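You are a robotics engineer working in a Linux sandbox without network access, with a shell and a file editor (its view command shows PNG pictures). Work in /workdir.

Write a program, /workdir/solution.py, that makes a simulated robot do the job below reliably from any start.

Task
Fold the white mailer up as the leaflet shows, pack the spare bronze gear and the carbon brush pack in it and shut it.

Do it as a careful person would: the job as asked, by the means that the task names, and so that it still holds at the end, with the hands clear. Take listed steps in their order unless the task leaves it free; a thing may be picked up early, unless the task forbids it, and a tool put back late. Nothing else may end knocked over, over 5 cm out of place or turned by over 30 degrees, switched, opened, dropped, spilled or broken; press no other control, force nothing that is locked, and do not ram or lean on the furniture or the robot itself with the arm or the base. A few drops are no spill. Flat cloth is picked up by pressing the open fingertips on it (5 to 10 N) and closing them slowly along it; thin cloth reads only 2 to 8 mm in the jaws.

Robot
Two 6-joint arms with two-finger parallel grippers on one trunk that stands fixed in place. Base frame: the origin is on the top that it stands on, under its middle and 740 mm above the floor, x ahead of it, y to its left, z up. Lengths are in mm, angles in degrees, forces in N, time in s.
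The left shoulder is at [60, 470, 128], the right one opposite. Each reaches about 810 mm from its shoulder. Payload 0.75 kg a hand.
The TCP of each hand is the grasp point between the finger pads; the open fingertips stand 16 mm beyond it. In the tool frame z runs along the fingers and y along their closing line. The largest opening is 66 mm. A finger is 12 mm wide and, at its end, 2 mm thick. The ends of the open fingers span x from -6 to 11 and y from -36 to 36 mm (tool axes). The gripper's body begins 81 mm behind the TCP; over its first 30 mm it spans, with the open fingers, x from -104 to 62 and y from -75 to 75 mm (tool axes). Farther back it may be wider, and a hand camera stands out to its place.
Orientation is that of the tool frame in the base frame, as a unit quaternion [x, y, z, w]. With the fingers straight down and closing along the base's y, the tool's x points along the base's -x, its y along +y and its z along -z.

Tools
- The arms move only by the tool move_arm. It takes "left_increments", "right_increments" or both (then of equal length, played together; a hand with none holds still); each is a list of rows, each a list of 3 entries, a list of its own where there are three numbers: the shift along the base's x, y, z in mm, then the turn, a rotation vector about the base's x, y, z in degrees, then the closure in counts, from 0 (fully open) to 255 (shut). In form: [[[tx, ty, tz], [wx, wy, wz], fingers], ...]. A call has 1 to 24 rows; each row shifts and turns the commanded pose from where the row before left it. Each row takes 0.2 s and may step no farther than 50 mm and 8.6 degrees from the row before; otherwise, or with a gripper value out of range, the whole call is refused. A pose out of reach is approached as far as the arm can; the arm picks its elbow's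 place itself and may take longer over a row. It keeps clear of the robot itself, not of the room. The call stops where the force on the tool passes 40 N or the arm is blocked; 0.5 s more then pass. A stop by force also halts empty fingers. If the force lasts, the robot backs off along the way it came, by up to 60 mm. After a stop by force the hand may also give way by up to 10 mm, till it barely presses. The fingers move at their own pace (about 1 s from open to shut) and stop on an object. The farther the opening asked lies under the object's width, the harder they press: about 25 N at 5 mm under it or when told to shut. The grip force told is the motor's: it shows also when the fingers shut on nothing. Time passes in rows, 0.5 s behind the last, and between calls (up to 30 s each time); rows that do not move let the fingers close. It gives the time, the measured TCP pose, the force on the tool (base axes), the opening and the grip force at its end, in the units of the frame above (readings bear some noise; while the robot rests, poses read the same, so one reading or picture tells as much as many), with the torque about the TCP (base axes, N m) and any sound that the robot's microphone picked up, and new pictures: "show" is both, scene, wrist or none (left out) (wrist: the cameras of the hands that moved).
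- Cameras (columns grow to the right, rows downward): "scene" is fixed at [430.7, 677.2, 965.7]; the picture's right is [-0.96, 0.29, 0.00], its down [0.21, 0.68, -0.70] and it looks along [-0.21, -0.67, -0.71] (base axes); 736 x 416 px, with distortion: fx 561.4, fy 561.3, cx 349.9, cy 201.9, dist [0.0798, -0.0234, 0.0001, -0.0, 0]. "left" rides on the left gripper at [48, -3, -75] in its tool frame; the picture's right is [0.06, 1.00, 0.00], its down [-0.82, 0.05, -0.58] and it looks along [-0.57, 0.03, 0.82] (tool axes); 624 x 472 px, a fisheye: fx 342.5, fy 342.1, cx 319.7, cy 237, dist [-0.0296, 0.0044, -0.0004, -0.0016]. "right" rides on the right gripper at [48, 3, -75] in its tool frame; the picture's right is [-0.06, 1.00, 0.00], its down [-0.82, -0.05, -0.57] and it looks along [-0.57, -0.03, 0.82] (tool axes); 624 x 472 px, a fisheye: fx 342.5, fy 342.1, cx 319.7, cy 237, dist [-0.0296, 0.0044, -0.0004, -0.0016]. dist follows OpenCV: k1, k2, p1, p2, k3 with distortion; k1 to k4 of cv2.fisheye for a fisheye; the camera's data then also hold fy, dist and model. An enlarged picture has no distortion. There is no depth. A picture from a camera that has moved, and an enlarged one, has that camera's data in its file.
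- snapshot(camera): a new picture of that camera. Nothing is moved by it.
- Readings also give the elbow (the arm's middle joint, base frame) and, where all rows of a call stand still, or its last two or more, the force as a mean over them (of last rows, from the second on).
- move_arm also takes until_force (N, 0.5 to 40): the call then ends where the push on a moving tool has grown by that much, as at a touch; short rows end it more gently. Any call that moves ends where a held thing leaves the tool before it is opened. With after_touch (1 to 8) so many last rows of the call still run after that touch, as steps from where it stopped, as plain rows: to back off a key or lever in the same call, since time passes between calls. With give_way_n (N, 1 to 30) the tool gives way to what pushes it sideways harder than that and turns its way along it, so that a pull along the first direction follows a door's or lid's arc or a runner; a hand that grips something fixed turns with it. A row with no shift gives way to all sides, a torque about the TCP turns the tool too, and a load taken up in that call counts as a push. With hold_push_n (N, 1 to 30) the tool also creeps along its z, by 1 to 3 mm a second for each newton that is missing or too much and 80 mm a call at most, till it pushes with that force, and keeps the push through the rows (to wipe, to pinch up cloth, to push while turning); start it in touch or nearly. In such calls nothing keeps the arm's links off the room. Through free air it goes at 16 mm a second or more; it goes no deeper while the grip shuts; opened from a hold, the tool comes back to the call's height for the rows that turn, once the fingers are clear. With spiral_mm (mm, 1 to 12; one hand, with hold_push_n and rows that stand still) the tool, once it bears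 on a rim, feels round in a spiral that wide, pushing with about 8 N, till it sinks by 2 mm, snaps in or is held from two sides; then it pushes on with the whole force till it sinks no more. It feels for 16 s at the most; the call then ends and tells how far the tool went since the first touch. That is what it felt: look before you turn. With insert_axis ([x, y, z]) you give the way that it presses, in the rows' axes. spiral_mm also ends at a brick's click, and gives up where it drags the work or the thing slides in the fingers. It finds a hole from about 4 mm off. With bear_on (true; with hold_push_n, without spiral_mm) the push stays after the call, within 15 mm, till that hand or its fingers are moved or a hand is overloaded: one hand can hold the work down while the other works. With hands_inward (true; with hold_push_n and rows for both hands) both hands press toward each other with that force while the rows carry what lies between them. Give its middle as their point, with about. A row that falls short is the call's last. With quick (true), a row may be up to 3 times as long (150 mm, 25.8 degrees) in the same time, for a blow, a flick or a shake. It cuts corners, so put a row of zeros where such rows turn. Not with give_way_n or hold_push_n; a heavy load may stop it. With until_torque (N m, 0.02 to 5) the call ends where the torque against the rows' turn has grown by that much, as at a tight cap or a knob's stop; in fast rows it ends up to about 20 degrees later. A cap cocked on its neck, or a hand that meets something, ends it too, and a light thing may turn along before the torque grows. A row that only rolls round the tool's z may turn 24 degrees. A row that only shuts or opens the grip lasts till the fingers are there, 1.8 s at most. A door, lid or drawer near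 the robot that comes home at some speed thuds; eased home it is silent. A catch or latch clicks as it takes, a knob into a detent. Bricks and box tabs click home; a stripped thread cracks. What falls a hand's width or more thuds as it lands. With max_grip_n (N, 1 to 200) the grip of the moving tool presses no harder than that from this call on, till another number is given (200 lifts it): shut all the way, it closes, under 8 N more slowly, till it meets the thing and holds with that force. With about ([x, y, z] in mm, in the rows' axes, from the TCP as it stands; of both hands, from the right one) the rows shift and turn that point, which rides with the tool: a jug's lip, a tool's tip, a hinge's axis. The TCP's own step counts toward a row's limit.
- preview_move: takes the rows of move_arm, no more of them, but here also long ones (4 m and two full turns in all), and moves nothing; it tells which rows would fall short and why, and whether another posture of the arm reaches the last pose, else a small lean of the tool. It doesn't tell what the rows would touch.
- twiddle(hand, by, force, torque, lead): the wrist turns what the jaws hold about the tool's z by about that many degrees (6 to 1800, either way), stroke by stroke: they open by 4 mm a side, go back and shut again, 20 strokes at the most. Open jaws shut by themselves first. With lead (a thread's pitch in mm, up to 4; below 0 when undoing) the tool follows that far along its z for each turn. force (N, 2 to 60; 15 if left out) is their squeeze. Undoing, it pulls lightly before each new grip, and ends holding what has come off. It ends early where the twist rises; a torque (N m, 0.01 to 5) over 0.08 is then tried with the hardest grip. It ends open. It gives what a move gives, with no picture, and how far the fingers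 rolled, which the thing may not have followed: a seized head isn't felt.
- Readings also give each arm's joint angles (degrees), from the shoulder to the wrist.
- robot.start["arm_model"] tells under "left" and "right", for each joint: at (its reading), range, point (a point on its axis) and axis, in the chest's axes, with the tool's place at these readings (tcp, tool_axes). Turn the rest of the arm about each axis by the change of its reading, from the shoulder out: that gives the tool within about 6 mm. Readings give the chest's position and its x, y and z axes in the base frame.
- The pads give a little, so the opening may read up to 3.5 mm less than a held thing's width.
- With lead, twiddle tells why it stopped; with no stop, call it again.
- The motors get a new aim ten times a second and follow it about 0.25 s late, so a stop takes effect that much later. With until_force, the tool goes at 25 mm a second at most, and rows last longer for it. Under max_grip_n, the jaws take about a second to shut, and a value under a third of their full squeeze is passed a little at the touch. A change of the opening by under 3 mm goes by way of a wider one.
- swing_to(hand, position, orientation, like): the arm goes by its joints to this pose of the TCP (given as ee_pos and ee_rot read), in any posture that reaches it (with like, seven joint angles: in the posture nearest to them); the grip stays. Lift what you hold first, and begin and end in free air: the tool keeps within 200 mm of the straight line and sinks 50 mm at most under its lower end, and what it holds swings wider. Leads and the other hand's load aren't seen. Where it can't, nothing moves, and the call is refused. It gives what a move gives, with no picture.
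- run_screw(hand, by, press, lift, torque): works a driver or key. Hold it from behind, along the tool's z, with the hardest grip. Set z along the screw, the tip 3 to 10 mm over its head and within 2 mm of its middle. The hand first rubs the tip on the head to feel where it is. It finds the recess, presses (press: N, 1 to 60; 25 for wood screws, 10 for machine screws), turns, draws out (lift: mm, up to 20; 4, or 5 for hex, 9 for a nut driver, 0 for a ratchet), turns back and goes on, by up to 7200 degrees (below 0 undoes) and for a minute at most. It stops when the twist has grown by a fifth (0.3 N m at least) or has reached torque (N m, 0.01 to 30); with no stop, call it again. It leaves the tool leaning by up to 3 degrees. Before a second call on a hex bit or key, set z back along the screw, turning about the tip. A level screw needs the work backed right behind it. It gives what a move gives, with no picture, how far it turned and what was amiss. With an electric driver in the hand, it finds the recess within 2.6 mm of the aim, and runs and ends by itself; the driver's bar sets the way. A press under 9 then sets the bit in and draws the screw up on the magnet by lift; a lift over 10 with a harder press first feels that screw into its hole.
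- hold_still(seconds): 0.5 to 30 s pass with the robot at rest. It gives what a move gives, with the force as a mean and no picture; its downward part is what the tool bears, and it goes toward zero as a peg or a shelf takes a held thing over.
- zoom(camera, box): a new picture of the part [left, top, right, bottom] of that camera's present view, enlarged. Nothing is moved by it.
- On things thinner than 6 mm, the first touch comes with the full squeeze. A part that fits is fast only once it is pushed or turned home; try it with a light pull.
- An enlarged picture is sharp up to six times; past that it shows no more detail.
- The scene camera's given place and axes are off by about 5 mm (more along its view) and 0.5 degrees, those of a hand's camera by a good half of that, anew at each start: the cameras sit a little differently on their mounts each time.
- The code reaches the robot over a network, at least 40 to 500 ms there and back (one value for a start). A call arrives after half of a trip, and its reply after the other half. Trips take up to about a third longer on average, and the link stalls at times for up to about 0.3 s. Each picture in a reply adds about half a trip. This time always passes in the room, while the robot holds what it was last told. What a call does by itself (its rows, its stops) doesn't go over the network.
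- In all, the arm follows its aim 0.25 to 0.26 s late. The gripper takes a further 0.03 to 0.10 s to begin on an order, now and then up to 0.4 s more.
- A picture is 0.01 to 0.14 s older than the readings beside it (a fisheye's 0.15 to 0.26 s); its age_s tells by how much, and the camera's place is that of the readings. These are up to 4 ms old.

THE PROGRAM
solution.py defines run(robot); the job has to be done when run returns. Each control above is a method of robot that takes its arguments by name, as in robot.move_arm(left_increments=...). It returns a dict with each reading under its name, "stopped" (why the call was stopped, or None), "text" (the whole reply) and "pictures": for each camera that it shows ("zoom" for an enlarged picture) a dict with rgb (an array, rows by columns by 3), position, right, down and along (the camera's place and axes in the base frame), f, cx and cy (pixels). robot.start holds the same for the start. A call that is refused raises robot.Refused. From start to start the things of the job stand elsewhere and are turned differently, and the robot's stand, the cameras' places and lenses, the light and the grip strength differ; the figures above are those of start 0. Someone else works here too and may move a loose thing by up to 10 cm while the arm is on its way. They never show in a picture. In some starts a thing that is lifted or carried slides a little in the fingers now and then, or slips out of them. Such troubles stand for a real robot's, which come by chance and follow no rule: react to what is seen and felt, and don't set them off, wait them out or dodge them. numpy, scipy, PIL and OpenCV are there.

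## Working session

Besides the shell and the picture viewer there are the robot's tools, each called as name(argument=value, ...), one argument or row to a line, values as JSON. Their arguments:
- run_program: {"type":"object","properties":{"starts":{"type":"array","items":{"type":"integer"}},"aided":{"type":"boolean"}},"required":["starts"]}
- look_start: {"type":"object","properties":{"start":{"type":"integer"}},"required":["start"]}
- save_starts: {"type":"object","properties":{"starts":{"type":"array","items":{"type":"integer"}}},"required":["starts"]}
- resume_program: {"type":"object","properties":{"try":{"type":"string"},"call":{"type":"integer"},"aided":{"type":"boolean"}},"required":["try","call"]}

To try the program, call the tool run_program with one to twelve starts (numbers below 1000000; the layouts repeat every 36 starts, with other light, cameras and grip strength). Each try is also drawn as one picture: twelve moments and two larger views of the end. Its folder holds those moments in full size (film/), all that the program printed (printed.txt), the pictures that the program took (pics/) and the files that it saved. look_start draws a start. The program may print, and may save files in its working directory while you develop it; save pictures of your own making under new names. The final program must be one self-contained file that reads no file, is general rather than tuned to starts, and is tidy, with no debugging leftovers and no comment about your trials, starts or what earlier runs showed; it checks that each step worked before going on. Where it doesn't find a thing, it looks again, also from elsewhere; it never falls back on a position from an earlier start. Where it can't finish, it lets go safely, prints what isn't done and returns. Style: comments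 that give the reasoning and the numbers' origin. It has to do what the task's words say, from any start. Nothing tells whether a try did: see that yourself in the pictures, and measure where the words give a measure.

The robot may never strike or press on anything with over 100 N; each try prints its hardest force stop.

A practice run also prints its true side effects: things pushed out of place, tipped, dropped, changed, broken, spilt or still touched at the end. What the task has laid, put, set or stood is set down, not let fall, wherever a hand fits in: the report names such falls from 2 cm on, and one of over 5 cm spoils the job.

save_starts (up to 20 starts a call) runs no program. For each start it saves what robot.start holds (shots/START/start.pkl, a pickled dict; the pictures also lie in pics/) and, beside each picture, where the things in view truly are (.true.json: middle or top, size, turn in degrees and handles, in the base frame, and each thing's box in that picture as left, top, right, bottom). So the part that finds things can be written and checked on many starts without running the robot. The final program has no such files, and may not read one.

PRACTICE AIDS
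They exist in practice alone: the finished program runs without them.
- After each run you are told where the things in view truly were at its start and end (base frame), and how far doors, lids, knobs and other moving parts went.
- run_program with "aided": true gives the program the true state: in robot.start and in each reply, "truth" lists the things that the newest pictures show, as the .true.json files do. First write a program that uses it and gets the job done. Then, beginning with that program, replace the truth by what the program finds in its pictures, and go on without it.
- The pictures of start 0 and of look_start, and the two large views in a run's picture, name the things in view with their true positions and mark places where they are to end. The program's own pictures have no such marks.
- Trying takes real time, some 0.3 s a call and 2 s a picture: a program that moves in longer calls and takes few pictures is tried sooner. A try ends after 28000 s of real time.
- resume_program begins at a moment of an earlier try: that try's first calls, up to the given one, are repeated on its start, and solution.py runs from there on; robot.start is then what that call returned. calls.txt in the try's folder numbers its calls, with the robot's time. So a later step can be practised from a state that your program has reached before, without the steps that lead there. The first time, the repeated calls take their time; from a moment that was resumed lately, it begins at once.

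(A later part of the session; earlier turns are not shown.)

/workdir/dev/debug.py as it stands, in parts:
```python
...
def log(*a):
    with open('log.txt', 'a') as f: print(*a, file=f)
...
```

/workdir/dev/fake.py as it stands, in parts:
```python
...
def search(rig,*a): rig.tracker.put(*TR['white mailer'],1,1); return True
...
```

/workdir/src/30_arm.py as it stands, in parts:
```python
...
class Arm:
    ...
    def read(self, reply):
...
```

```bash
cd /workdir; f=runs/086_start287/log.txt; n=$(grep -n "checkpoint gr" $f | head -1 | cut -d: -f1); sed -n "$((n-14)),$((n+62))p" $f | cut -c1-260
```

```text
#186 360s/686 R[-173.4  -24.2   15.1] e[ 0.4  0.8 -1.4] F[-7  5  1] | 
#187 362s/689 R[-174.1  -24.5    8.9] e[-0.3  0.5  1.8] F[-1 -1 10] | 
#188 363s/691 R[-170.7  -25.4    8.9] e[-3.9 -0.4  1.1] F[-12   7   7] | 
#189 365s/694 R[-170.4  -25.4   16. ] e[-4.  -0.4  0.1] F[ -3   0 -10] | t-=1 o-=3
#190 368s/699 R[-123.3  -23.3   61. ] e[-4.5  1.7 -4.6] F[-11   5  -2] | M(225,7,2) y90 t0 i-=14 t-=40 o-=16
#191 370s/702 R[-178.7  -24.6   23.7] e[0.1 0.4 1.2] F[ 2 -1  5] | i-=2 t-=16 o-=2
   doubt outer- top- inner- [0, 0, 2, 3, 3, 8] [-2 -6  0 -2 -3 -4]
#193 match right 60/70 ok (220.2,3.2) y89.6 sd[1.  1.1] front=88~1 back=92~1 lid=3~0 fe+=94~1 be+=85~1 fe-=93~1 be-=89~1 t-=18~5 w-=-3~1 | 
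#194 374s/713 R[-184.5  -26.    24.7] e[-0.7 -1.   0.6] F[ 8 -8 -4] | fe+=82
#195 377s/717 R[-160.1  -24.3   44.8] e[-0.5  0.7  0.5] F[-1  0 -9] | i-=3 t-=19 o-=7 be+=96
#196 379s/720 R[-147.2  -21.5   29.9] e[-0.7  0.5 -0.7] F[-1 -1  5] w24.5 | i-=6 t-=26 o-=12
#197 380s/722 R[-154.7  -21.5   24.9] e[-0.6  0.5 -1.1] F[ 3 -4  2] w13.5 | t-=24
#198 381s/724 R[-153.6  -21.1   25.3] e[ 0.4  0.9 -0.7] F[ 7 -5  0] w2.0 | i-=14 t-=30 o-=8
#199 384s/729 R[-75.8 -23.8  78.8] e[-2.9 -1.8  0.4] F[-16   5   0] w1.8 | M(225,7,2) y89 t0 i-=1 t-=17 be-=89 o-=89 w-=-6 fe-=89
== checkpoint gr call 199 384s M(225,7) y89 back=92 front=85 be-=89 fe-=89 w-=-6 o-=89 t-=17 be+=95 fe+=81
#200 385s/732 R[-111.6  -23.1   62.5] e[ 1.7 -1.1 -3.1] F[-14   4  -1] w1.8 | fe+=81 i-=18 t-=55 be-=88 o-=47 fe-=88
#201 386s/733 R[-110.   -22.8   60.2] e[ 2.3 -0.8 -5. ] F[-18   4   4] w1.8 | M(224,7,2) y89 t0 i-=13 t-=66 o-=46
#202 387s/735 R[-107.1  -23.1   58.9] e[ 4.1 -1.1 -6.3] F[-22   4  10] w2.0 | i-=2 t-=80
   r -2.4
#203 388s/736 R[-105.7  -23.    58.1] e[ 5.6 -1.  -7.1] F[-20   2  13] w2.0 | i-=-7 t-=90
   r -3.7
#204 389s/738 R[-104.4  -23.    57.2] e[ 6.9 -1.  -8. ] F[-17   0  16] w2.5 | i-=-11 t-=96
   r -5.0
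#205 390s/740 R[-103.   -22.9   56. ] e[ 8.2 -0.9 -9.2] F[-9 -4 20] w2.8 | M(224,7,1) y89 t0 i-=-22 t-=107 o-=47
   r -6.6
#206 390s/741 R[-101.8  -23.1   55.2] e[  9.5  -1.1 -10. ] F[-11  -5  20] w2.8 | i-=-35 t-=120
   r -7.7
== checkpoint hr call 206 390s M(224,7) y89 back=92 front=85 be-=88 fe-=88 i-=-35 w-=-6 o-=48 t-=120 be+=96 fe+=81
#207 392s/746 R[-116.3  -22.1   61.1] e[ 1.3 -0.1 -0. ] F[16 -8 -4] w1.8 | M(224,7,2) y89 t1 i-=-3 t-=70 o-=42
#208 394s/749 R[-102.5  -31.2  111.5] e[-1.7  0.4 -1.1] F[-13   8  -3] w62.5 | i-=-10 t-=60 lid=-1
#209 397s/753 R[-173.3  -21.2   62.9] e[0.7 0.8 1. ] F[ 1 -1  5] w62.5 | M(224,7,2) y89 t0
#210 399s/757 R[-96.9 -22.8  58.1] e[ 0.6 -0.8  0.8] F[-9  6  2] w48.5 | i-=-7 t-=87 be-=89 o-=72
#211 400s/759 R[-69.1 -22.7  55.5] e[-4.  -0.7 -0.6] F[-15   7   3] w47.8 | i-=-0 t-=89 o-=82
#212 402s/762 R[-64.4 -23.4  46.1] e[-0.1 -1.4  1.9] F[-10   4   2] w43.0 | i-=20 t-=92 o-=86
#213 403s/764 R[-64.6 -21.9  33.4] e[1.8 0.1 1.6] F[-9  6  2] w38.0 | i-=36 t-=97 o-=88 fe-=90
== checkpoint or call 213 403s M(224,7) y89 back=91 front=85 be-=89 fe-=90 i-=36 w-=-6 o-=88 t-=97 be+=96 fe+=81
   ! stopped in row 3 (right hand): the held thing left the tool; the commanded pose is now the measured one
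#215 405s/768 R[-71.4 -20.9  15.7] e[-0.2  1.1 -1.4] F[15 -7 -3] w28.5 L[58.9  7.  46.3] e[ 1.9 -0.9  1. ] F[ 0  3 24] w13.5 | i-=63
== checkpoint pr call 215 405s M(224,7) y89 back=91 front=86 be-=89 fe-=90 i-=63 w-=-6 o-=89 t-=97 be+=95 fe+=81
#216 407s/770 R[-73.2 -19.9  16.3] e[4.3 2.1 3.3] F[15 -6  0] w19.2 | i-=85 t-=82 be+=95
#217 408s/773 R[-77.7 -20.4  16.3] e[-0.2  1.6  3.3] F[ 9 -4  0] w8.8 | fe+=80 i-=110 t-=70 o-=90
#218 409s/776 R[-77.6 -20.7  12.6] e[ 0.4  1.3 10.6] F[-6  2 24] w9.0 | M(224,7,1) y89 t0
#219 410s/779 R[-78.2 -20.   19. ] e[-0.2  2.  -0. ] F[ 2 -1 -8] w14.0 | M(225,7,2) y89 t0 i-=107 be+=94
#220 412s/781 R[-77.8 -20.5  20.1] e[0.2 1.5 1.1] F[ 7 -2  0] w8.8 | i-=111
#221 413s/784 R[-77.8 -21.   11.7] e[0.2 1.  8.6] F[-2  1 18] w9.0 | be+=93
#222 415s/787 R[-78.8 -19.7  17.7] e[-0.8  2.3 -1.3] F[ 3  0 -8] w14.2 | M(225,7,2) y90 t0 i-=108
#223 416s/789 R[-78.  -20.   18.7] e[-0.   2.  -0.3] F[ 7 -3  0] w8.5 | M(225,7,2) y89 t1 i-=110
#224 417s/792 R[-78.  -20.   15.6] e[-0.   2.  13.6] F[-7  4 27] w8.5 | M(225,7,1) y90 t0 fe+=79 be+=91
#225 420s/797 R[-81.4 -22.4  80.5] e[-1.4 -0.4  0.5] F[ 1  0 -7] w44.5 | M(225,7,2) y90 t0 i-=108
#226 422s/799 L[55.1  5.2 74.8] e[-1.9 -2.7  4.4] F[-1  0 -7] w15.0 | M(226,6,2) y89 t0 fe+=80 be+=84
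#227 424s/802 L[148.9 -20.2  98.5] e[-1.1 -0.2  3.5] F[-1 -1 -6] | M(225,7,2) y90 t0 front=80
#228 427s/805 L[159.9 -19.4  95.7] e[-0.1  0.6  0.7] F[-9 -5 -2] R[-160.3  -19.7   95.3] e[-0.3  0.3  0.3] F[ 9 -7  0] | 
   doubt outer- top- inner- [50, 48, 55, 50, 89] [-15 -43  -8 -19   0]
   doubt front [87, 50, 60, 70, 80, 90] [   0 -119  -87   -8   -8   -4]
   doubt back [92, 50, 60, 70, 80, 90] [  0 -89 -88 -98  -4 -12]
   doubt back ear+ [85, -40, -20, 0, 20, 40, 60, 80, 100, 120, 140] [-10 -32 -56 -16 -24 -30 -20 -17   0 -13 -19]
   doubt front ear+ [93, -40, -20, 0, 20, 40, 60, 80, 100, 120, 140] [ -8 -46 -42 -23 -40 -24 -36   0  -6 -30 -20]
#231 match left 137/172 ok (219.5,5.3) y89.2 sd[1.2 1.1] front=80~1 back=90~0 lid=3~0 fe+=84~1 be+=89~1 fe-=93~1 be-=89~1 o-=90~7 t-=85~6 i-=92~5 w-=-3~1 | 
#231 match right 107/145 ok (220.4,4.7) y89.3 sd[0.8 0.9] front=80~0 back=89~0 lid=4~0 fe+=85~1 be+=88~1 fe-=93~1 be-=89~1 o-=89~1 t-=84~5 i-=93~4 w-=-4~1 | 
#232 see zoom | 
== checkpoint right_side_wall call 232 428s M(225,7) y90 back=91 front=80 be-=89 fe-=89 i-=108 w-=-6 o-=90 t-=70 be+=84 fe+=80
#233 446s/842 R[-58.    4.7  78.4] e[-1.9  1.1 -1.2] F[-7  5  3] w44.5 | 
#234 448s/845 R[-57.5   4.2  62. ] e[-1.4  0.7 -2.6] F[ 4 -3 23] w45.0 | i-=106 t-=71
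#235 449s/847 R[-56.3   4.9  90. ] e[-0.2  1.3  0.5] F[-1  0 -7] w44.5 | M(224,7,2) y90 t0
#236 452s/849 R[-150.5  -20.2   95.3] e[-0.5 -0.2  0.3] F[-8  6 -2] | 
#237 453s/850 L[160.9 -19.8  97. ] e[0.9 0.2 2. ] F[-2  0  3] R[-159.8  -20.7   96. ] e[ 0.2 -0.7  1. ] F[ 8 -6 -1] | 
   doubt outer- top- inner- [89, 48, 55, 50, 89] [  0 -54 -36 -44  -8]
   doubt front [80, 50, 60, 70, 80, 90] [  -6 -140  -58   -8   -6    0]
   doubt back [89, 50, 60, 70, 80, 90] [ -6 -83 -82 -71  -2   0]
   doubt back ear+ [88, -40, -20, 0, 20, 40, 60, 80, 100, 120, 140] [  0 -32 -20 -26 -26 -28 -24 -20 -10 -41 -24]
   doubt front ear+ [84, -40, -20, 0, 20, 40, 60, 80, 100, 120, 140] [  0 -51 -22 -48 -43 -37 -44  -6 -26 -26 -38]
#240 match left 145/168 ok (219.9,5.0) y89.4 sd[1.2 1.1] front=80~0 back=88~0 lid=4~0 fe+=85~1 be+=88~1 fe-=93~1 be-=89~1 o-=90~6 t-=83~6 i-=93~5 w-=-4~1 | 
#240 match right 120/152 ok (220.4,4.7) y89.4 sd[0.8 0.9] front=80~0 back=88~0 lid=4~0 fe+=85~1 be+=88~1 fe-=93~1 be-=89~1 o-=89~1 t-=83~5 i-=93~4 w-=-4~0 | 
#241 see zoom | 
== checkpoint right_side_wall call 241 454s M(224,7) y90 back=91 front=80 be-=89 fe-=90 i-=107 w-=-6 o-=90 t-=70 be+=84 fe+=80
#242 470s/885 R[-175.   -19.6   68. ] e[ 0.2  0.4 -0.6] F[-6  3 -1] | 
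#243 474s/888 L[57.5  4.6 61.6] e[ 0.3 -0.7 -2.5] F[7 5 4] w25.8 | 
```

```bash
cd /workdir; cat dev/debug.py dev/common.py | cut -c1-220; cat dev/resume.json
```

```text
# ---------------------------------------------------------------- DEV harness
import pickle, os, traceback, time
T0 = time.time()
np.set_printoptions(precision=1, suppress=True, linewidth=170)
DBG = dict(calls=0, truth={}, fresh=set(), n=0)
def log(*a):
    with open('log.txt', 'a') as f: print(*a, file=f)
SHORT = {'front wall': 'front', 'back wall': 'back', 'lid': 'lid', 'tuck flap': 'flap'}
for _k, _s in (('right', '+'), ('left', '-')):
    SHORT.update({_k + ' front ear': 'front ear' + _s, _k + ' back ear': 'back ear' + _s, _k + ' outer wall': 'outer' + _s,
                  _k + ' wall top': 'top' + _s, _k + ' inner wall': 'inner' + _s, _k + ' lid wing': 'wing' + _s})
def abbr(n): return n.replace('front ear', 'fe').replace('back ear', 'be').replace('outer', 'o').replace('inner', 'i').replace('top', 't').replace('wing', 'w')
def debug_call(rig, tool):
    DBG['calls'] += 1; DBG['clock'] = rig.reply.get('clock', DBG.get('clock'))
    DBG['fresh'] = set()
    for t in rig.reply.get('truth', []):
        DBG['truth'][t['name']] = t; DBG['fresh'].add(t['name'])
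    for l in rig.reply['text'].split('\n'):
        if not l.startswith(('clock', 'left_', 'right_', 'chest', 'left joints', 'right joints', 'stops so far')) and 'times; it has' not in l and l.strip() not in ('', 'taken') and not l.startswith('taken'):
            log('   !', l[:200])
def truth_line():
    o = []
    for n in DBG['truth']:
        t = DBG['truth'][n]
        if n not in DBG['fresh']: continue
        if n == 'white mailer':
            m = f"M({t['centre'][0]:.0f},{t['centre'][1]:.0f},{t['centre'][2]:.0f}) y{t['yaw']:.0f} t{t['tilt']}"
            if m != DBG.get('m'): DBG['m'] = m; o.insert(0, m)
        elif 'now' in t and abs(t['now'] - DBG.setdefault('told', {}).get(n, 0)) > .9: DBG['told'][n] = t['now']; o.append(f"{abbr(SHORT[n[13:]])}={t['now']:.0f}")
    return ' '.join(o)
def debug_move(rig, paths):
    M, c = rig.tracker.frame(); o = f"#{DBG['calls']} {DBG['clock']:.0f}s/{time.time() - T0:.0f}"
    for h in paths:
        a = rig.arms[h]
        o += f" {h[0].upper()}{rig.local(h)[0]} e{M.T @ (a.pose()[0] - rig.goal[h].tip)} F{np.round(M.T @ a.force).astype(int)}" + (f" w{a.width}" if 0.3 < a.width < 65 else '') + (f' q{np.degrees(a.q[3:]).astype(int)}' 
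    log(o, '|', truth_line())
    with open('rec.pkl', 'ab') as f:
        pickle.dump({h: (a.q, a.command, a.force, a.side, DBG['calls']) for h, a in rig.arms.items() if h in paths}, f)
def debug_match(tr, cam, source, agree, in_view, good, x):
    sd = np.sqrt(np.diag(tr.P))
    log(f"#{DBG['calls']} match {source} {agree}/{in_view} {'ok' if good else 'BAD'} ({x[0]:.1f},{x[1]:.1f}) y{np.degrees(x[2]):.1f} sd{sd[:2]}",
        ' '.join(f'{abbr(n)}={a:.0f}~{s:.0f}' for n, a, s in zip(HINGES, x[CREASES], sd[CREASES]) if abs(a) > 3), '|', truth_line())
    im = cv2.resize(cam.rgb[:, :, ::-1], None, fx=1, fy=1)
    px = tr.linearise(cam, source, np.r_[x, np.zeros(6)] if source != 'scene' else x)[0]
    for p in px: cv2.circle(im, (int(p[0] * 16), int(p[1] * 16)), 14, (0, 0, 255), -1, cv2.LINE_AA, 4)
    cv2.imwrite(f"m{DBG['calls']:03d}_{source}.jpg", im)
def debug_picture(rig, cam, source):
    if source != 'scene': np.save(f"q{DBG['calls']:03d}.npy", cam.q)
def debug_state(rig):
    pickle.dump(rig.tracker.state(), open(f"x{DBG['calls']:03d}.pkl", 'wb'))
def checkpoint(rig, name):
    if len(name) > 3: see(rig, 'zoom', w=130)
    r, rep = rig.robot, rig.reply; rig.robot = rig.reply = None
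    st = dict(rig.__dict__); st['arms'] = {h: a.__dict__ for h, a in rig.arms.items()}; st['goal'] = {h: (g.tip, g.R, g.grip, g.force) for h, g in rig.goal.items()}; st['tracker'] = {k: v for k, v in rig.tracker.__dict__
    pickle.dump((st, DBG), open(f'ck_{name}.pkl', 'wb')); rig.robot, rig.reply = r, rep
    T = DBG['truth']; m = T.get('white mailer')
    state = ' '.join(f"{abbr(SHORT[n[13:]])}={t['now']:.0f}" for n, t in sorted(T.items()) if abs(t.get('now', 0)) > 2.5)
    log(f"== checkpoint {name} call {DBG['calls']} {DBG['clock']:.0f}s", f"M({m['centre'][0]:.0f},{m['centre'][1]:.0f}) y{m['yaw']:.0f}" if m else '', state)
def restore(robot, path):
    st, d = pickle.load(open(path, 'rb')); DBG.update(d); DBG['told'] = {}; DBG['m'] = ''
    rig = Rig.__new__(Rig); rig.__dict__.update(st); rig.robot, rig.reply = robot, robot.start
    rig.goal = {h: Aim(*(g if len(g) > 2 else (*g, 0))) for h, g in st['goal'].items()}
    rig.arms = {}
    for h in HANDS:
        a = rig.arms[h] = Arm.__new__(Arm); a.__dict__.update(st['arms'][h])
    rig.tracker = Tracker.__new__(Tracker); rig.tracker.__dict__.update(st['tracker']); rig.tracker.arms = rig.arms
    return rig
def truth_place(rig, mm=1., deg=.5):
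    t = DBG['truth']['white mailer']; rig.tracker.put(t['centre'][0], t['centre'][1], np.radians(t['yaw']), mm, deg)
def see(rig, *src, w=170, at=(0, 30, 30)):
    """pictures for me: zoom on the mailer, hand cameras"""
    for s in src or ('zoom',):
        if s == 'zoom':
            if 'scene' not in DBG: DBG['scene'] = rig.call('snapshot', camera='scene')['pictures']['scene']
            c = Camera(DBG['scene']); M, o = rig.tracker.frame(); P = o + M @ np.array(at, float)
            x, y = c.project(P); r = w * 1.5 * c.f[0] / np.linalg.norm(P - c.p)
            rig.call('zoom', camera='scene', box=[int(max(0, x - r)), int(max(0, y - r * .565)), int(min(736, x + r)), int(min(416, y + r * .565))])
        else: rig.call('snapshot', camera=s)
        log(f"#{DBG['calls']} see {s} |", truth_line())
def guarded(f):
    def run(robot):
        for t in robot.start.get('truth', []): DBG['truth'][t['name']] = t
        try: f(robot)
        except Exception: log(traceback.format_exc()[-900:]); print('EXC')
    return run
def now(n): return DBG['truth'].get('white mailer ' + n, {'now': None})['now']
def A(n): return now(n) or 0
def sync(rig, spread=2):
    rig.tracker.expect(spread, **{SHORT[n[13:]]: t['now'] for n, t in DBG['truth'].items() if 'now' in t and n[13:] in SHORT})
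```

```bash
cd /workdir; cat > dev/bracestat.py <<'E'
import sys,glob,re
for run in sys.argv[1:]:
  for f in sorted(glob.glob(f'/workdir/runs/{run}_start*/log.txt')):
    L=open(f).read().split('\n')
    a=[i for i,l in enumerate(L) if l.startswith('== checkpoint left_ears')]
    g=[i for i,l in enumerate(L) if l.startswith('== checkpoint gr')]
    if not a or not g: continue
    g=g[0]; a=max(i for i in a if i<g)
    st=lambda l: dict(re.findall(r'(\w+[+-]?)=(-?\d+)',l))
    t0=st(L[a]); est0=[st(l.split('|')[0]) for l in L[:a] if ' match ' in l and ' ok ' in l][-1]
    es=[(l.split()[3],st(l.split('|')[0])) for l in L[a:g] if ' match ' in l and ' ok ' in l]
    br=[re.search(r'L\[.*?\] e(\[.*?\]) F(\[.*?\]) w(\S+)',l) for l in L[a:g] if re.search(r'L\[.*?\] e(\[.*?\]) F(\[.*?\]) w(\S+)',l)]
    t1=st(L[g])
    print(f[-20:-8].replace('_start',':'),'before true',t0['front'],t0['back'],'est',est0['front'],est0['back'],'| braced true',t1['front'],t1['back'],'est',' '.join(f"{e['front']}/{e['back']}" for n,e in es), br[1].groups() if len(br)>1 else '')
E
python3 dev/bracestat.py 085 086
```

```text
085:252 before true 76 70 est 76 72 | braced true 86 88 est 89/88 89/88 ('[ 3.7 -0.7 -1.8]', '[ 0  2 27]', '12.0')
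085:253 before true 76 68 est 77 70 | braced true 88 83 est 91/83 91/83 ('[ 0.8  1.8 -1.6]', '[ 2  4 28]', '12.2')
085:255 before true 77 70 est 77 71 | braced true 88 86 est 90/87 90/87 ('[ 1.2  1.  -1.1]', '[-1 -2 29]', '11.7')
085:258 before true 75 69 est 76 70 | braced true 88 86 est 90/87 90/87 ('[ 2.6  1.1 -1.9]', '[ 1  3 27]', '11.7')
085:263 before true 75 71 est 75 73 | braced true 89 83 est 91/84 91/84 ('[ 1.2  1.2 -1.4]', '[ 0  2 29]', '12.1')
085:266 before true 76 68 est 75 71 | braced true 86 89 est 88/89 88/89 ('[ 2.9 -0.8 -0.9]', '[ 3  3 26]', '11.8')
085:268 before true 77 67 est 77 69 | braced true 84 89 est 87/89 87/89 ('[ 1.5 -2.1 -0.6]', '[-2  0 25]', '12.8')
085:272 before true 76 68 est 76 69 | braced true 84 92 est 87/92 87/92 ('[ 2.  -2.1 -0.7]', '[ 0  0 29]', '11.2')
085:274 before true 76 68 est 76 68 | braced true 84 93 est 86/93 86/93 ('[ 1.3 -1.4 -1.2]', '[-3 -1 27]', '10.9')
085:278 before true 76 68 est 77 69 | braced true 85 91 est 87/92 87/92 ('[ 0.7 -1.3 -0.2]', '[ 0  1 28]', '11.8')
085:282 before true 76 71 est 76 72 | braced true 86 89 est 89/90 89/90 ('[ 3.7 -1.1 -0.7]', '[ 4  3 29]', '12.3')
085:287 before true 76 69 est 76 70 | braced true 85 91 est 86/93 86/93 ('[ 0.6 -1.2  0.3]', '[-3 -3 28]', '12.5')
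086:274 before true 75 68 est 76 69 | braced true 85 91 est 88/92 88/92 ('[ 1.5 -1.4 -1. ]', '[-3  0 27]', '11.2')
086:287 before true 76 68 est 77 67 | braced true 85 92 est 88/92 88/92 ('[ 0.7 -0.6  1.1]', '[-5 -3 27]', '12.8')
086:290 before true 76 69 est 76 70 | braced true 87 91 est 89/92 89/92 ('[ 1.9 -0.5 -1.2]', '[ 1  2 27]', '10.6')
086:292 before true 76 70 est 77 71 | braced true 88 90 est 90/91 90/91 ('[ 2.6  0.6 -1. ]', '[ 0  1 28]', '11.1')
086:293 before true 77 70 est 77 72 | braced true 88 88 est 91/89 91/89 ('[ 2.2 -0.7 -1.1]', '[ 2  2 28]', '11.1')
086:295 before true 77 68 est 77 69 | braced true 90 82 est 89/85 90/85 ('[ 1.8  1.2 -3.2]', '[-2  1 27]', '12.1')
086:297 before true 75 69 est 76 69 | braced true 88 86 est 90/87 90/87 ('[ 2.7  0.6 -1.4]', '[-1  0 27]', '12.2')
086:298 before true 75 70 est 76 71 | braced true 87 90 est 89/91 89/91 ('[ 2.4 -0.4 -1.2]', '[ 4  1 29]', '11.6')
086:300 before true 75 71 est 75 73 | braced true 89 81 est 90/83 91/82 ('[ 2.3  2.1 -2.2]', '[ 3  4 30]', '12.2')
086:301 before true 78 70 est 78 71 | braced true 87 87 est 89/88 89/88 ('[ 0.9 -1.  -1.7]', '[-3  0 27]', '12.6')
086:303 before true 75 70 est 75 71 | braced true 90 82 est 92/83 92/83 ('[ 1.3  1.1 -0.9]', '[ 0  2 29]', '11.5')
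086:305 before true 76 69 est 76 70 | braced true 86 89 est 89/89 89/90 ('[ 2.4 -1.8 -0. ]', '[ 1  3 30]', '12.4')
```

```bash
cd /workdir; f=runs/086_start301/log.txt; n=$(grep -n "checkpoint right_side_wall" $f | head -1 | cut -d: -f1); sed -n "$((n-3)),\$p" $f | grep -E "match|checkpoint|NOTE|doubt" | cut -c1-250 | head -50
```

```text
#225 match left 143/179 ok (221.8,6.5) y89.3 sd[1.2 1.1] front=86~0 back=89~0 lid=-18~1 fe+=88~1 be+=88~1 w+=8~1 fe-=90~1 be-=90~1 o-=90~0 t-=86~0 i-=93~0 w-=8~1 | 
#225 match right 110/159 ok (222.9,6.0) y89.5 sd[0.8 0.9] front=86~0 back=89~0 lid=-17~1 fe+=89~1 be+=87~1 w+=7~1 fe-=89~0 be-=90~0 o-=89~0 t-=86~0 i-=93~0 w-=7~1 | 
== checkpoint right_side_wall call 226 511s M(226,8) y90 back=86 front=86 be-=89 fe-=89 i-=98 o-=90 t-=81 be+=85 fe+=84
#232 match left 58/73 ok (222.7,6.5) y89.0 sd[1.1 1.1] front=86~0 back=89~0 lid=-17~1 fe+=89~1 be+=88~1 w+=7~1 fe-=89~0 be-=90~0 o-=89~0 t-=86~0 i-=93~0 w-=7~1 | 
   doubt outer+ top+ inner+ [0, 0, 2, 3, 3, 8] [  0  -6  -2  -4 -13 -14]
#240 match left 63/68 ok (223.6,5.7) y89.3 sd[1.  1.1] front=86~0 back=89~0 lid=-17~1 fe+=89~1 be+=88~1 t+=12~5 i+=9~5 w+=7~1 fe-=89~0 be-=90~0 o-=89~0 t-=86~0 i-=93~0 w-=7~1 | 
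== checkpoint gl call 246 562s M(227,6) y89 back=86 front=86 be-=89 fe-=89 i-=84 o-=90 t-=96 be+=89 fe+=89 o+=89 t+=16
== checkpoint hl call 253 571s M(227,6) y89 back=86 front=86 be-=89 fe-=89 i-=84 o-=90 t-=96 be+=84 fe+=89 i+=-26 o+=52 t+=106
== checkpoint ol call 260 586s M(226,6) y89 back=86 front=86 be-=89 fe-=89 i-=84 o-=90 t-=96 be+=89 fe+=89 i+=30 o+=90 t+=99
== checkpoint pl call 261 588s M(226,6) y89 back=86 front=86 be-=89 fe-=89 i-=84 o-=90 t-=96 be+=89 fe+=89 i+=57 o+=90 t+=98
#278 match left 98/151 ok (222.8,5.5) y87.5 sd[1.1 1.2] front=83~0 back=90~0 lid=-17~1 fe+=89~0 be+=90~1 o+=90~0 t+=86~0 i+=93~0 w+=7~1 fe-=89~0 be-=89~0 o-=89~0 t-=86~0 i-=93~0 w-=7~1 | 
#278 match right 87/154 BAD (224.1,5.3) y88.0 sd[1.1 1.2] front=83~0 back=91~0 lid=-17~1 fe+=89~0 be+=89~1 o+=90~0 t+=86~0 i+=93~0 w+=7~1 fe-=90~0 be-=89~0 o-=89~0 t-=86~0 i-=93~0 w-=7~1 | 
== checkpoint left_side_wall call 279 622s M(226,7) y88 back=86 front=85 be-=89 fe-=89 i-=84 o-=90 t-=95 be+=89 fe+=89 i+=85 o+=90 t+=95
#302 match left 93/152 ok (224.3,7.6) y88.7 sd[1.1 1.1] front=83~0 back=90~0 lid=-17~1 fe+=89~0 be+=90~1 o+=90~0 t+=86~0 i+=93~0 w+=7~1 fe-=89~0 be-=90~0 o-=89~0 t-=86~0 i-=93~0 w-=7~1 | 
#302 match right 76/167 BAD (225.6,7.0) y89.1 sd[1.1 1.1] front=83~0 back=90~0 lid=-17~1 fe+=89~0 be+=89~1 o+=89~0 t+=86~0 i+=93~0 w+=7~1 fe-=89~0 be-=89~0 o-=89~0 t-=86~0 i-=93~0 w-=7~1 | 
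== checkpoint gear call 303 665s M(229,10) y90 back=86 front=85 be-=89 fe-=89 i-=84 o-=90 t-=95 be+=89 fe+=89 i+=85 o+=90 t+=95
#339 match left 88/149 BAD (225.2,6.9) y87.2 sd[2.3 2.3] front=83~0 back=90~0 lid=-17~1 fe+=89~0 be+=90~1 o+=90~0 t+=86~0 i+=93~0 w+=7~1 fe-=89~0 be-=89~0 o-=89~0 t-=86~0 i-=93~0 w-=7~1 | 
#339 match right 116/183 ok (226.4,6.6) y88.7 sd[1.1 1.1] front=83~0 back=90~0 lid=-17~1 fe+=89~0 be+=89~0 o+=90~0 t+=86~0 i+=93~0 w+=7~1 fe-=89~0 be-=90~0 o-=89~0 t-=86~0 i-=93~0 w-=7~0 | 
== checkpoint brush_pack call 340 731s M(230,8) y88 back=86 front=85 be-=89 fe-=89 i-=84 w-=-4 o-=90 t-=95 be+=89 fe+=89 i+=85 o+=90 t+=95
== checkpoint f call 350 766s M(217,8) y87 back=86 front=85 be-=89 fe-=89 i-=84 w-=-9 o-=90 t-=95 lid=3 be+=89 fe+=89 i+=85 o+=90 t+=95 flap=56
NOTE the wings a wing is not between the fingers
   doubt wing+ [7, -20, 0, 20, 40, 60, 80, 100] [ -4 -20   0 -14 -37 -31  -4  -6]
   doubt wing- [6, -20, 0, 20, 40, 60, 80, 100] [  0 -19 -24 -22  -6  -6 -22  -4]
#365 match left 85/144 BAD (220.8,9.6) y89.0 sd[8.1 8.1] front=83~0 back=90~0 lid=-17~1 flap=65~4 fe+=89~0 be+=89~0 o+=89~0 t+=86~0 i+=93~0 w+=7~7 fe-=89~0 be-=89~0 o-=89~0 t-=86~0 i-=93~0 w-=7~7 | 
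#365 match right 97/152 ok (218.6,10.9) y90.7 sd[1.2 1.1] front=83~0 back=90~0 lid=-17~1 flap=65~4 fe+=89~0 be+=90~0 o+=90~0 t+=86~0 i+=93~0 w+=6~2 fe-=90~0 be-=90~0 o-=89~0 t-=86~0 i-=93~0 w-=8~1 | 
== checkpoint wings call 366 799s M(223,13) y89 back=88 front=85 be-=89 fe-=89 i-=84 w-=4 o-=90 t-=95 be+=89 fe+=89 i+=85 o+=90 t+=94 flap=56
== checkpoint f call 371 822s M(209,13) y90 back=88 front=85 be-=89 fe-=89 i-=84 w-=4 o-=90 t-=95 be+=89 fe+=89 i+=85 o+=90 t+=94 flap=56
== checkpoint v call 375 835s M(210,15) y91 back=88 front=85 be-=89 fe-=89 i-=85 w-=172 o-=90 t-=95 be+=89 fe+=89 i+=85 o+=90 t+=94 flap=56
#385 match left 74/121 ok (209.3,11.1) y90.7 sd[1.2 1.1] front=83~0 back=90~0 lid=-5~1 flap=65~4 fe+=90~0 be+=90~0 o+=89~0 t+=86~0 i+=93~0 w+=99~3 fe-=90~0 be-=90~0 o-=89~0 t-=86~0 i-=93~0 w-=98~5 | 
#385 match right 97/126 ok (208.1,11.8) y90.3 sd[0.8 0.9] front=83~0 back=90~0 lid=-4~1 flap=65~4 fe+=89~0 be+=90~0 o+=89~0 t+=86~0 i+=93~0 w+=99~3 fe-=90~0 be-=90~0 o-=89~0 t-=86~0 i-=93~0 w-=102~3 | 
== checkpoint wings call 386 855s M(210,15) y91 back=88 front=85 be-=89 fe-=89 i-=85 w-=103 o-=90 t-=94 be+=89 fe+=89 i+=85 w+=96 o+=90 t+=94 flap=56
== checkpoint p call 388 864s M(210,15) y91 back=88 front=85 be-=89 fe-=89 i-=85 w-=103 o-=90 t-=94 be+=89 fe+=89 i+=85 w+=96 o+=90 t+=94 flap=56
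== checkpoint q call 390 872s M(249,20) y118 back=91 front=85 be-=89 fe-=89 i-=85 w-=103 o-=90 t-=94 lid=48 be+=89 fe+=89 i+=85 w+=96 o+=90 t+=95 flap=56
== checkpoint s call 397 882s M(249,21) y118 back=91 front=86 be-=89 fe-=89 i-=85 w-=103 o-=90 t-=94 lid=85 be+=89 fe+=89 i+=85 w+=96 o+=90 t+=95 flap=31
   doubt lid flap [91, 0, 15, 30, 45, 60, 91] [-26 -27 -13   0 -13  -1 -30]
#405 match left 39/107 BAD (217.6,12.1) y87.2 sd[3.1 3.1] front=83~0 back=92~2 lid=27~7 flap=65~7 fe+=89~0 be+=90~0 o+=89~0 t+=86~0 i+=93~0 w+=99~3 fe-=90~0 be-=90~0 o-=89~0 t-=86~0 i-=93~0 w-=102~3 | 
#405 match right 45/135 BAD (219.7,13.0) y91.7 sd[3.1 3.1] front=83~0 back=94~2 lid=33~7 flap=65~7 fe+=89~0 be+=90~0 o+=89~0 t+=86~0 i+=93~0 w+=99~3 fe-=90~0 be-=90~0 o-=89~0 t-=86~0 i-=93~0 w-=102~3 | 
#406 match scene 180/218 ok (251.1,17.7) y115.3 sd[0.8 1.2] front=83~0 back=92~1 lid=40~1 flap=53~3 fe+=90~0 be+=90~0 o+=89~0 t+=86~0 i+=93~0 w+=97~2 fe-=89~0 be-=90~0 o-=89~0 t-=86~0 i-=93~0 w-=102~3 | 
   doubt lid flap [40, 0, 15, 30, 45, 60, 91] [  0 -85 -88 -28   0 -56 -58]
#406 match left 106/133 ok (251.2,17.8) y115.3 sd[0.7 1. ] front=83~0 back=93~0 lid=40~1 flap=48~1 fe+=90~0 be+=90~0 o+=89~0 t+=86~0 i+=93~0 w+=97~1 fe-=89~0 be-=90~0 o-=89~0 t-=86~0 i-=93~0 w-=102~2 | 
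#406 match right 137/145 ok (250.7,18.4) y115.1 sd[0.7 0.9] front=83~0 back=93~0 lid=40~1 flap=48~1 fe+=90~0 be+=90~0 o+=89~0 t+=86~0 i+=93~0 w+=97~1 fe-=89~0 be-=90~0 o-=89~0 t-=86~0 i-=93~0 w-=103~1 | 
== checkpoint lid call 406 898s M(254,21) y115 back=91 front=86 be-=89 fe-=89 i-=85 w-=103 o-=90 t-=94 lid=41 be+=89 fe+=89 i+=86 w+=96 o+=90 t+=94 flap=49
NOTE the lid the left hand cannot reach [211. 122.  86.]
   doubt lid flap [40, 0, 15, 30, 45, 60, 91] [   0 -114  -62  -21  -15  -40   -6]
#418 match left 110/137 ok (249.4,18.1) y115.3 sd[1.  1.2] front=83~0 back=93~0 lid=36~1 flap=45~2 fe+=90~0 be+=90~0 o+=89~0 t+=86~0 i+=93~0 w+=97~1 fe-=89~0 be-=90~0 o-=89~0 t-=86~0 i-=93~0 w-=103~1 | 
#418 match right 113/151 ok (250.3,18.3) y115.6 sd[0.8 1. ] front=83~0 back=93~0 lid=36~1 flap=44~1 fe+=90~0 be+=90~0 o+=89~0 t+=86~0 i+=93~0 w+=97~1 fe-=89~0 be-=90~0 o-=89~0 t-=86~0 i-=93~0 w-=103~1 | 
== checkpoint lid call 418 926s M(254,21) y115 back=91 front=86 be-=89 fe-=89 i-=85 w-=103 o-=90 t-=94 lid=41 be+=89 fe+=89 i+=86 w+=96 o+=90 t+=94 flap=49
NOTE the lid the left hand cannot reach [201. 101.  82.]
   doubt lid flap [36, 0, 15, 30, 45, 60, 91] [   0 -120  -26  -38  -32  -46   -6]
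#430 match left 127/156 ok (249.8,18.0) y115.4 sd[1.  1.1] front=83~0 back=93~0 lid=41~0 flap=48~1 fe+=90~0 be+=90~0 o+=89~0 t+=86~0 i+=93~0 w+=97~1 fe-=89~0 be-=90~0 o-=89~0 t-=86~0 i-=93~0 w-=103~1 | 
```

```bash
cd /workdir; cat > dev/lidstat.py <<'E'
import sys,glob,re
for run in sys.argv[1:]:
  for f in sorted(glob.glob(f'/workdir/runs/{run}_start*/log.txt')):
    L=open(f).read().split('\n'); o=[]
    st=lambda l: dict(re.findall(r'(\w+[+-]?)=(-?\d+)',l))
    for ck in ('back_wall','left_ears','right_side_wall','brush_pack'):
        a=[i for i,l in enumerate(L) if l.startswith('== checkpoint '+ck)]
        if not a: continue
        a=a[-1]; t=st(L[a]); e=[st(l.split('|')[0]) for l in L[:a] if ' match ' in l and ' ok ' in l][-1]
        o.append(' '.join(f"{k[0]+k[-1:]*(k[0]=='w')}{t.get(k,0)}/{e.get(k,0)}" for k in ('back','lid','w+','w-')))
    print(f[-20:-8].replace('_start',':'),' | '.join(o))
E
python3 dev/lidstat.py 085 086; f=runs/086_start301/log.txt; n=$(grep -n "checkpoint p call 388" $f | head -1 | cut -d: -f1); sed -n "$((n-3)),$((n+5))p" $f | cut -c1-250; for f in runs/086_start*/log.txt; do grep -B1 "checkpoint p call" $f | head -1 | cut -c1-120; done
```

```text
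085:252 b146/77 l0/0 w+0/0 w-0/6 | b70/72 l0/0 w+0/0 w-0/-5 | b86/88 l0/0 w+0/0 w-0/-5 | b86/87 l0/0 w+0/0 w-0/-5
085:253 b145/79 l0/8 w+0/0 w--3/-32 | b68/70 l0/7 w+0/-10 w--3/-10 | b83/84 l0/7 w+0/-11 w--3/-11 | b85/86 l0/7 w+0/-11 w--3/-12
085:255 b81/81 l0/0 w+0/0 w-0/0 | b70/71 l0/0 w+0/0 w-0/0 | b85/86 l0/0 w+0/0 w-0/0 | b86/86 l0/0 w+0/0 w-0/0
085:258 b145/79 l0/0 w+0/0 w-0/-5 | b69/70 l0/0 w+0/0 w-0/-3 | b86/87 l0/0 w+0/0 w-0/-3 | b86/86 l0/0 w+0/0 w-0/-4
085:263 b146/80 l0/8 w+0/0 w-0/-29 | b71/73 l0/7 w+0/-10 w-0/-8 | b83/84 l0/7 w+0/-11 w-0/-9 | b86/86 l0/7 w+0/-11 w-0/-9
085:266 b145/79 l0/0 w+0/0 w--3/-4 | b68/71 l0/0 w+0/-3 w--3/-8 | b88/90 l0/0 w+0/0 w--3/-8 | b88/88 l0/0 w+0/0 w--3/-7
085:268 b145/80 l0/0 w+0/0 w-0/19 | b67/69 l0/0 w+0/-4 w-0/-5 | b87/88 l0/0 w+0/-4 w-0/-5 | b87/88 l0/0 w+0/-4 w-0/-4
085:272 b144/78 l0/3 w+0/0 w-0/-5 | b68/69 l0/0 w+0/0 w-0/0 | b90/91 l0/0 w+0/0 w--5/0 | b88/88 l0/0 w+0/0 w--5/-3
085:274 b145/78 l0/7 w+0/0 w-0/-9 | b68/68 l0/0 w+0/0 w-0/0 | b82/82 l0/0 w+0/0 w--8/0
085:278 b145/79 l0/0 w+0/0 w-0/-11 | b68/69 l0/0 w+0/-4 w-0/-4 | b90/90 l0/0 w+0/0 w-0/-4 | b90/89 l0/0 w+0/0 w-0/-4
085:282 b79/80 l0/0 w+0/0 w-0/0 | b71/72 l0/0 w+0/0 w-0/0 | b88/89 l0/0 w+0/0 w-0/-3 | b88/88 l0/0 w+0/0 w-0/-4
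085:287 b145/77 l0/0 w+0/0 w--3/-5 | b69/70 l0/0 w+0/-4 w--3/-3 | b90/91 l0/0 w+0/0 w--3/-4
086:274 b146/80 l0/9 w+0/0 w-0/-29 | b68/69 l0/9 w+0/-11 w-0/-11 | b90/90 l0/9 w+0/-11 w-0/-12 | b89/89 l0/8 w+0/-11 w-0/-12
086:287 b145/77 l0/4 w+0/0 w-0/-4 | b68/67 l0/3 w+0/0 w--3/-3 | b91/93 l0/4 w+0/0 w--6/-5
086:290 b145/79 l0/0 w+0/0 w-0/0 | b69/70 l0/0 w+0/0 w-0/0 | b89/89 l0/0 w+0/0 w-0/0 | b88/89 l0/0 w+0/0 w-0/-4
086:292 b144/79 l0/9 w+0/0 w-0/-31 | b70/71 l0/8 w+0/-10 w-0/-8 | b88/88 l0/8 w+0/-10 w-0/-9 | b88/89 l0/7 w+0/-10 w-0/-10
086:293 b146/79 l0/0 w+0/0 w-0/5 | b70/72 l0/0 w+0/0 w-0/0 | b87/88 l0/0 w+0/0 w-0/0 | b87/87 l0/0 w+0/0 w-0/0
086:295 b145/77 l0/0 w+0/0 w-0/5 | b68/69 l0/0 w+0/0 w-0/0 | b82/81 l0/0 w+0/0 w-0/0 | b86/85 l0/0 w+0/0 w-0/0
086:297 b145/77 l0/3 w+0/0 w-0/0 | b69/69 l0/3 w+0/0 w--5/-4 | b84/85 l0/0 w+0/-3 w--5/-4 | b85/84 l0/0 w+0/0 w--5/-5
086:298 b145/78 l0/4 w+0/0 w-0/-9 | b70/71 l0/4 w+0/-5 w-0/-4 | b88/89 l0/4 w+0/-5 w-0/-5 | b88/88 l0/3 w+0/-4 w-0/-5
086:300 b146/78 l0/7 w+0/0 w--4/-9 | b71/73 l0/7 w+0/-10 w--4/-6 | b82/83 l0/7 w+0/-11 w--4/-6 | b85/86 l0/7 w+0/-11 w--4/-6
086:301 b146/79 l0/-25 w+0/0 w-0/25 | b70/71 l0/-19 w+0/8 w-0/8 | b86/89 l0/-17 w+0/7 w-0/7 | b86/90 l0/-17 w+0/7 w--4/7
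086:303 b146/79 l0/0 w+0/0 w-0/0 | b70/71 l0/0 w+0/0 w-0/0 | b82/83 l0/0 w+0/0 w-0/0 | b86/85 l0/0 w+0/0 w-0/0
086:305 b145/80 l0/8 w+0/0 w-0/-18 | b69/70 l0/7 w+0/-10 w-0/-5 | b88/89 l0/7 w+0/-11 w--3/-5 | b88/88 l0/7 w+0/-11 w--3/-5
== checkpoint wings call 386 855s M(210,15) y91 back=88 front=85 be-=89 fe-=89 i-=85 w-=103 o-=90 t-=94 be+=89 fe+=89 i+=85 w+=96 o+=90 t+=94 flap=56
#387 862s/1455 L[89.2 13.2 79.5] e[ 0.2  1.2 -1. ] F[-1  1  3] w54.9 R[ 12.4  78.1 121. ] e[ 2.4  3.2 -1.7] F[1 0 5] | 
#388 864s/1458 L[83.2 14.2 60.9] e[ 4.2  2.2 -5.6] F[-1  4 22] w54.9 | M(210,15,2) y91 t0
== checkpoint p call 388 864s M(210,15) y91 back=88 front=85 be-=89 fe-=89 i-=85 w-=103 o-=90 t-=94 be+=89 fe+=89 i+=85 w+=96 o+=90 t+=94 flap=56
#389 868s/1467 R[ 11.5 -20.9 118.1] e[1.5 0.8 3.9] F[-9  4  1] w52.9 | M(249,20,1) y118 t0 back=91 i+=85 lid=42
#390 872s/1474 R[ 11.1 -13.9 105.1] e[ 1.1 -1.1  2.3] F[-11   7   0] w33.9 | lid=48
== checkpoint q call 390 872s M(249,20) y118 back=91 front=85 be-=89 fe-=89 i-=85 w-=103 o-=90 t-=94 lid=48 be+=89 fe+=89 i+=85 w+=96 o+=90 t+=95 flap=56
#391 875s/1480 R[ 11.2 -25.   78.2] e[1.2 0.3 5.5] F[-11   9   9] w33.0 | lid=83 flap=44
#392 see zoom | 
#385 726s/1313 L[81.  15.2 61.8] e[ 2.   3.2 -4.7] F[ 0  1 23] w55.1 | M(230,5,1) y88 t0
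#381 690s/1211 L[81.1 14.7 62.2] e[ 2.1  2.7 -4.3] F[ 1  1 24] w55.1 | 
#356 687s/1192 L[80.8 14.2 63.4] e[ 1.8  2.2 -3.1] F[-1  1 24] w54.8 | M(236,4,2) y87 t0
#387 814s/1408 L[81.  14.6 61.4] e[ 2.   2.6 -5.1] F[-1  1 19] w54.8 | 
#378 699s/1238 L[81.6 13.4 60. ] e[ 2.6  1.4 -6.5] F[-2 -1 17] w54.8 | 
#382 687s/1247 L[82.3 14.  62. ] e[ 3.3  2.  -4.5] F[ 4  2 25] w55.1 | M(211,7,1) y91 t0
#374 733s/1265 L[80.1 14.4 62.3] e[ 1.1  2.4 -4.2] F[-2  2 21] w54.8 | 
#363 668s/1221 L[83.  13.8 59.7] e[ 4.   1.8 -6.8] F[-2 -3 20] w54.9 | M(236,-1,1) y91 t0 i+=85 t+=94
#388 864s/1458 L[83.2 14.2 60.9] e[ 4.2  2.2 -5.6] F[-1  4 22] w54.9 | M(210,15,2) y91 t0
#375 694s/1226 L[81.5 13.1 63. ] e[ 2.5  1.1 -3.5] F[-1 -1 24] w54.9 | 
#361 702s/1241 L[81.1 14.1 61.5] e[ 2.1  2.1 -5. ] F[ 2 -1 24] w54.7 | M(231,6,1) y93 t0
```

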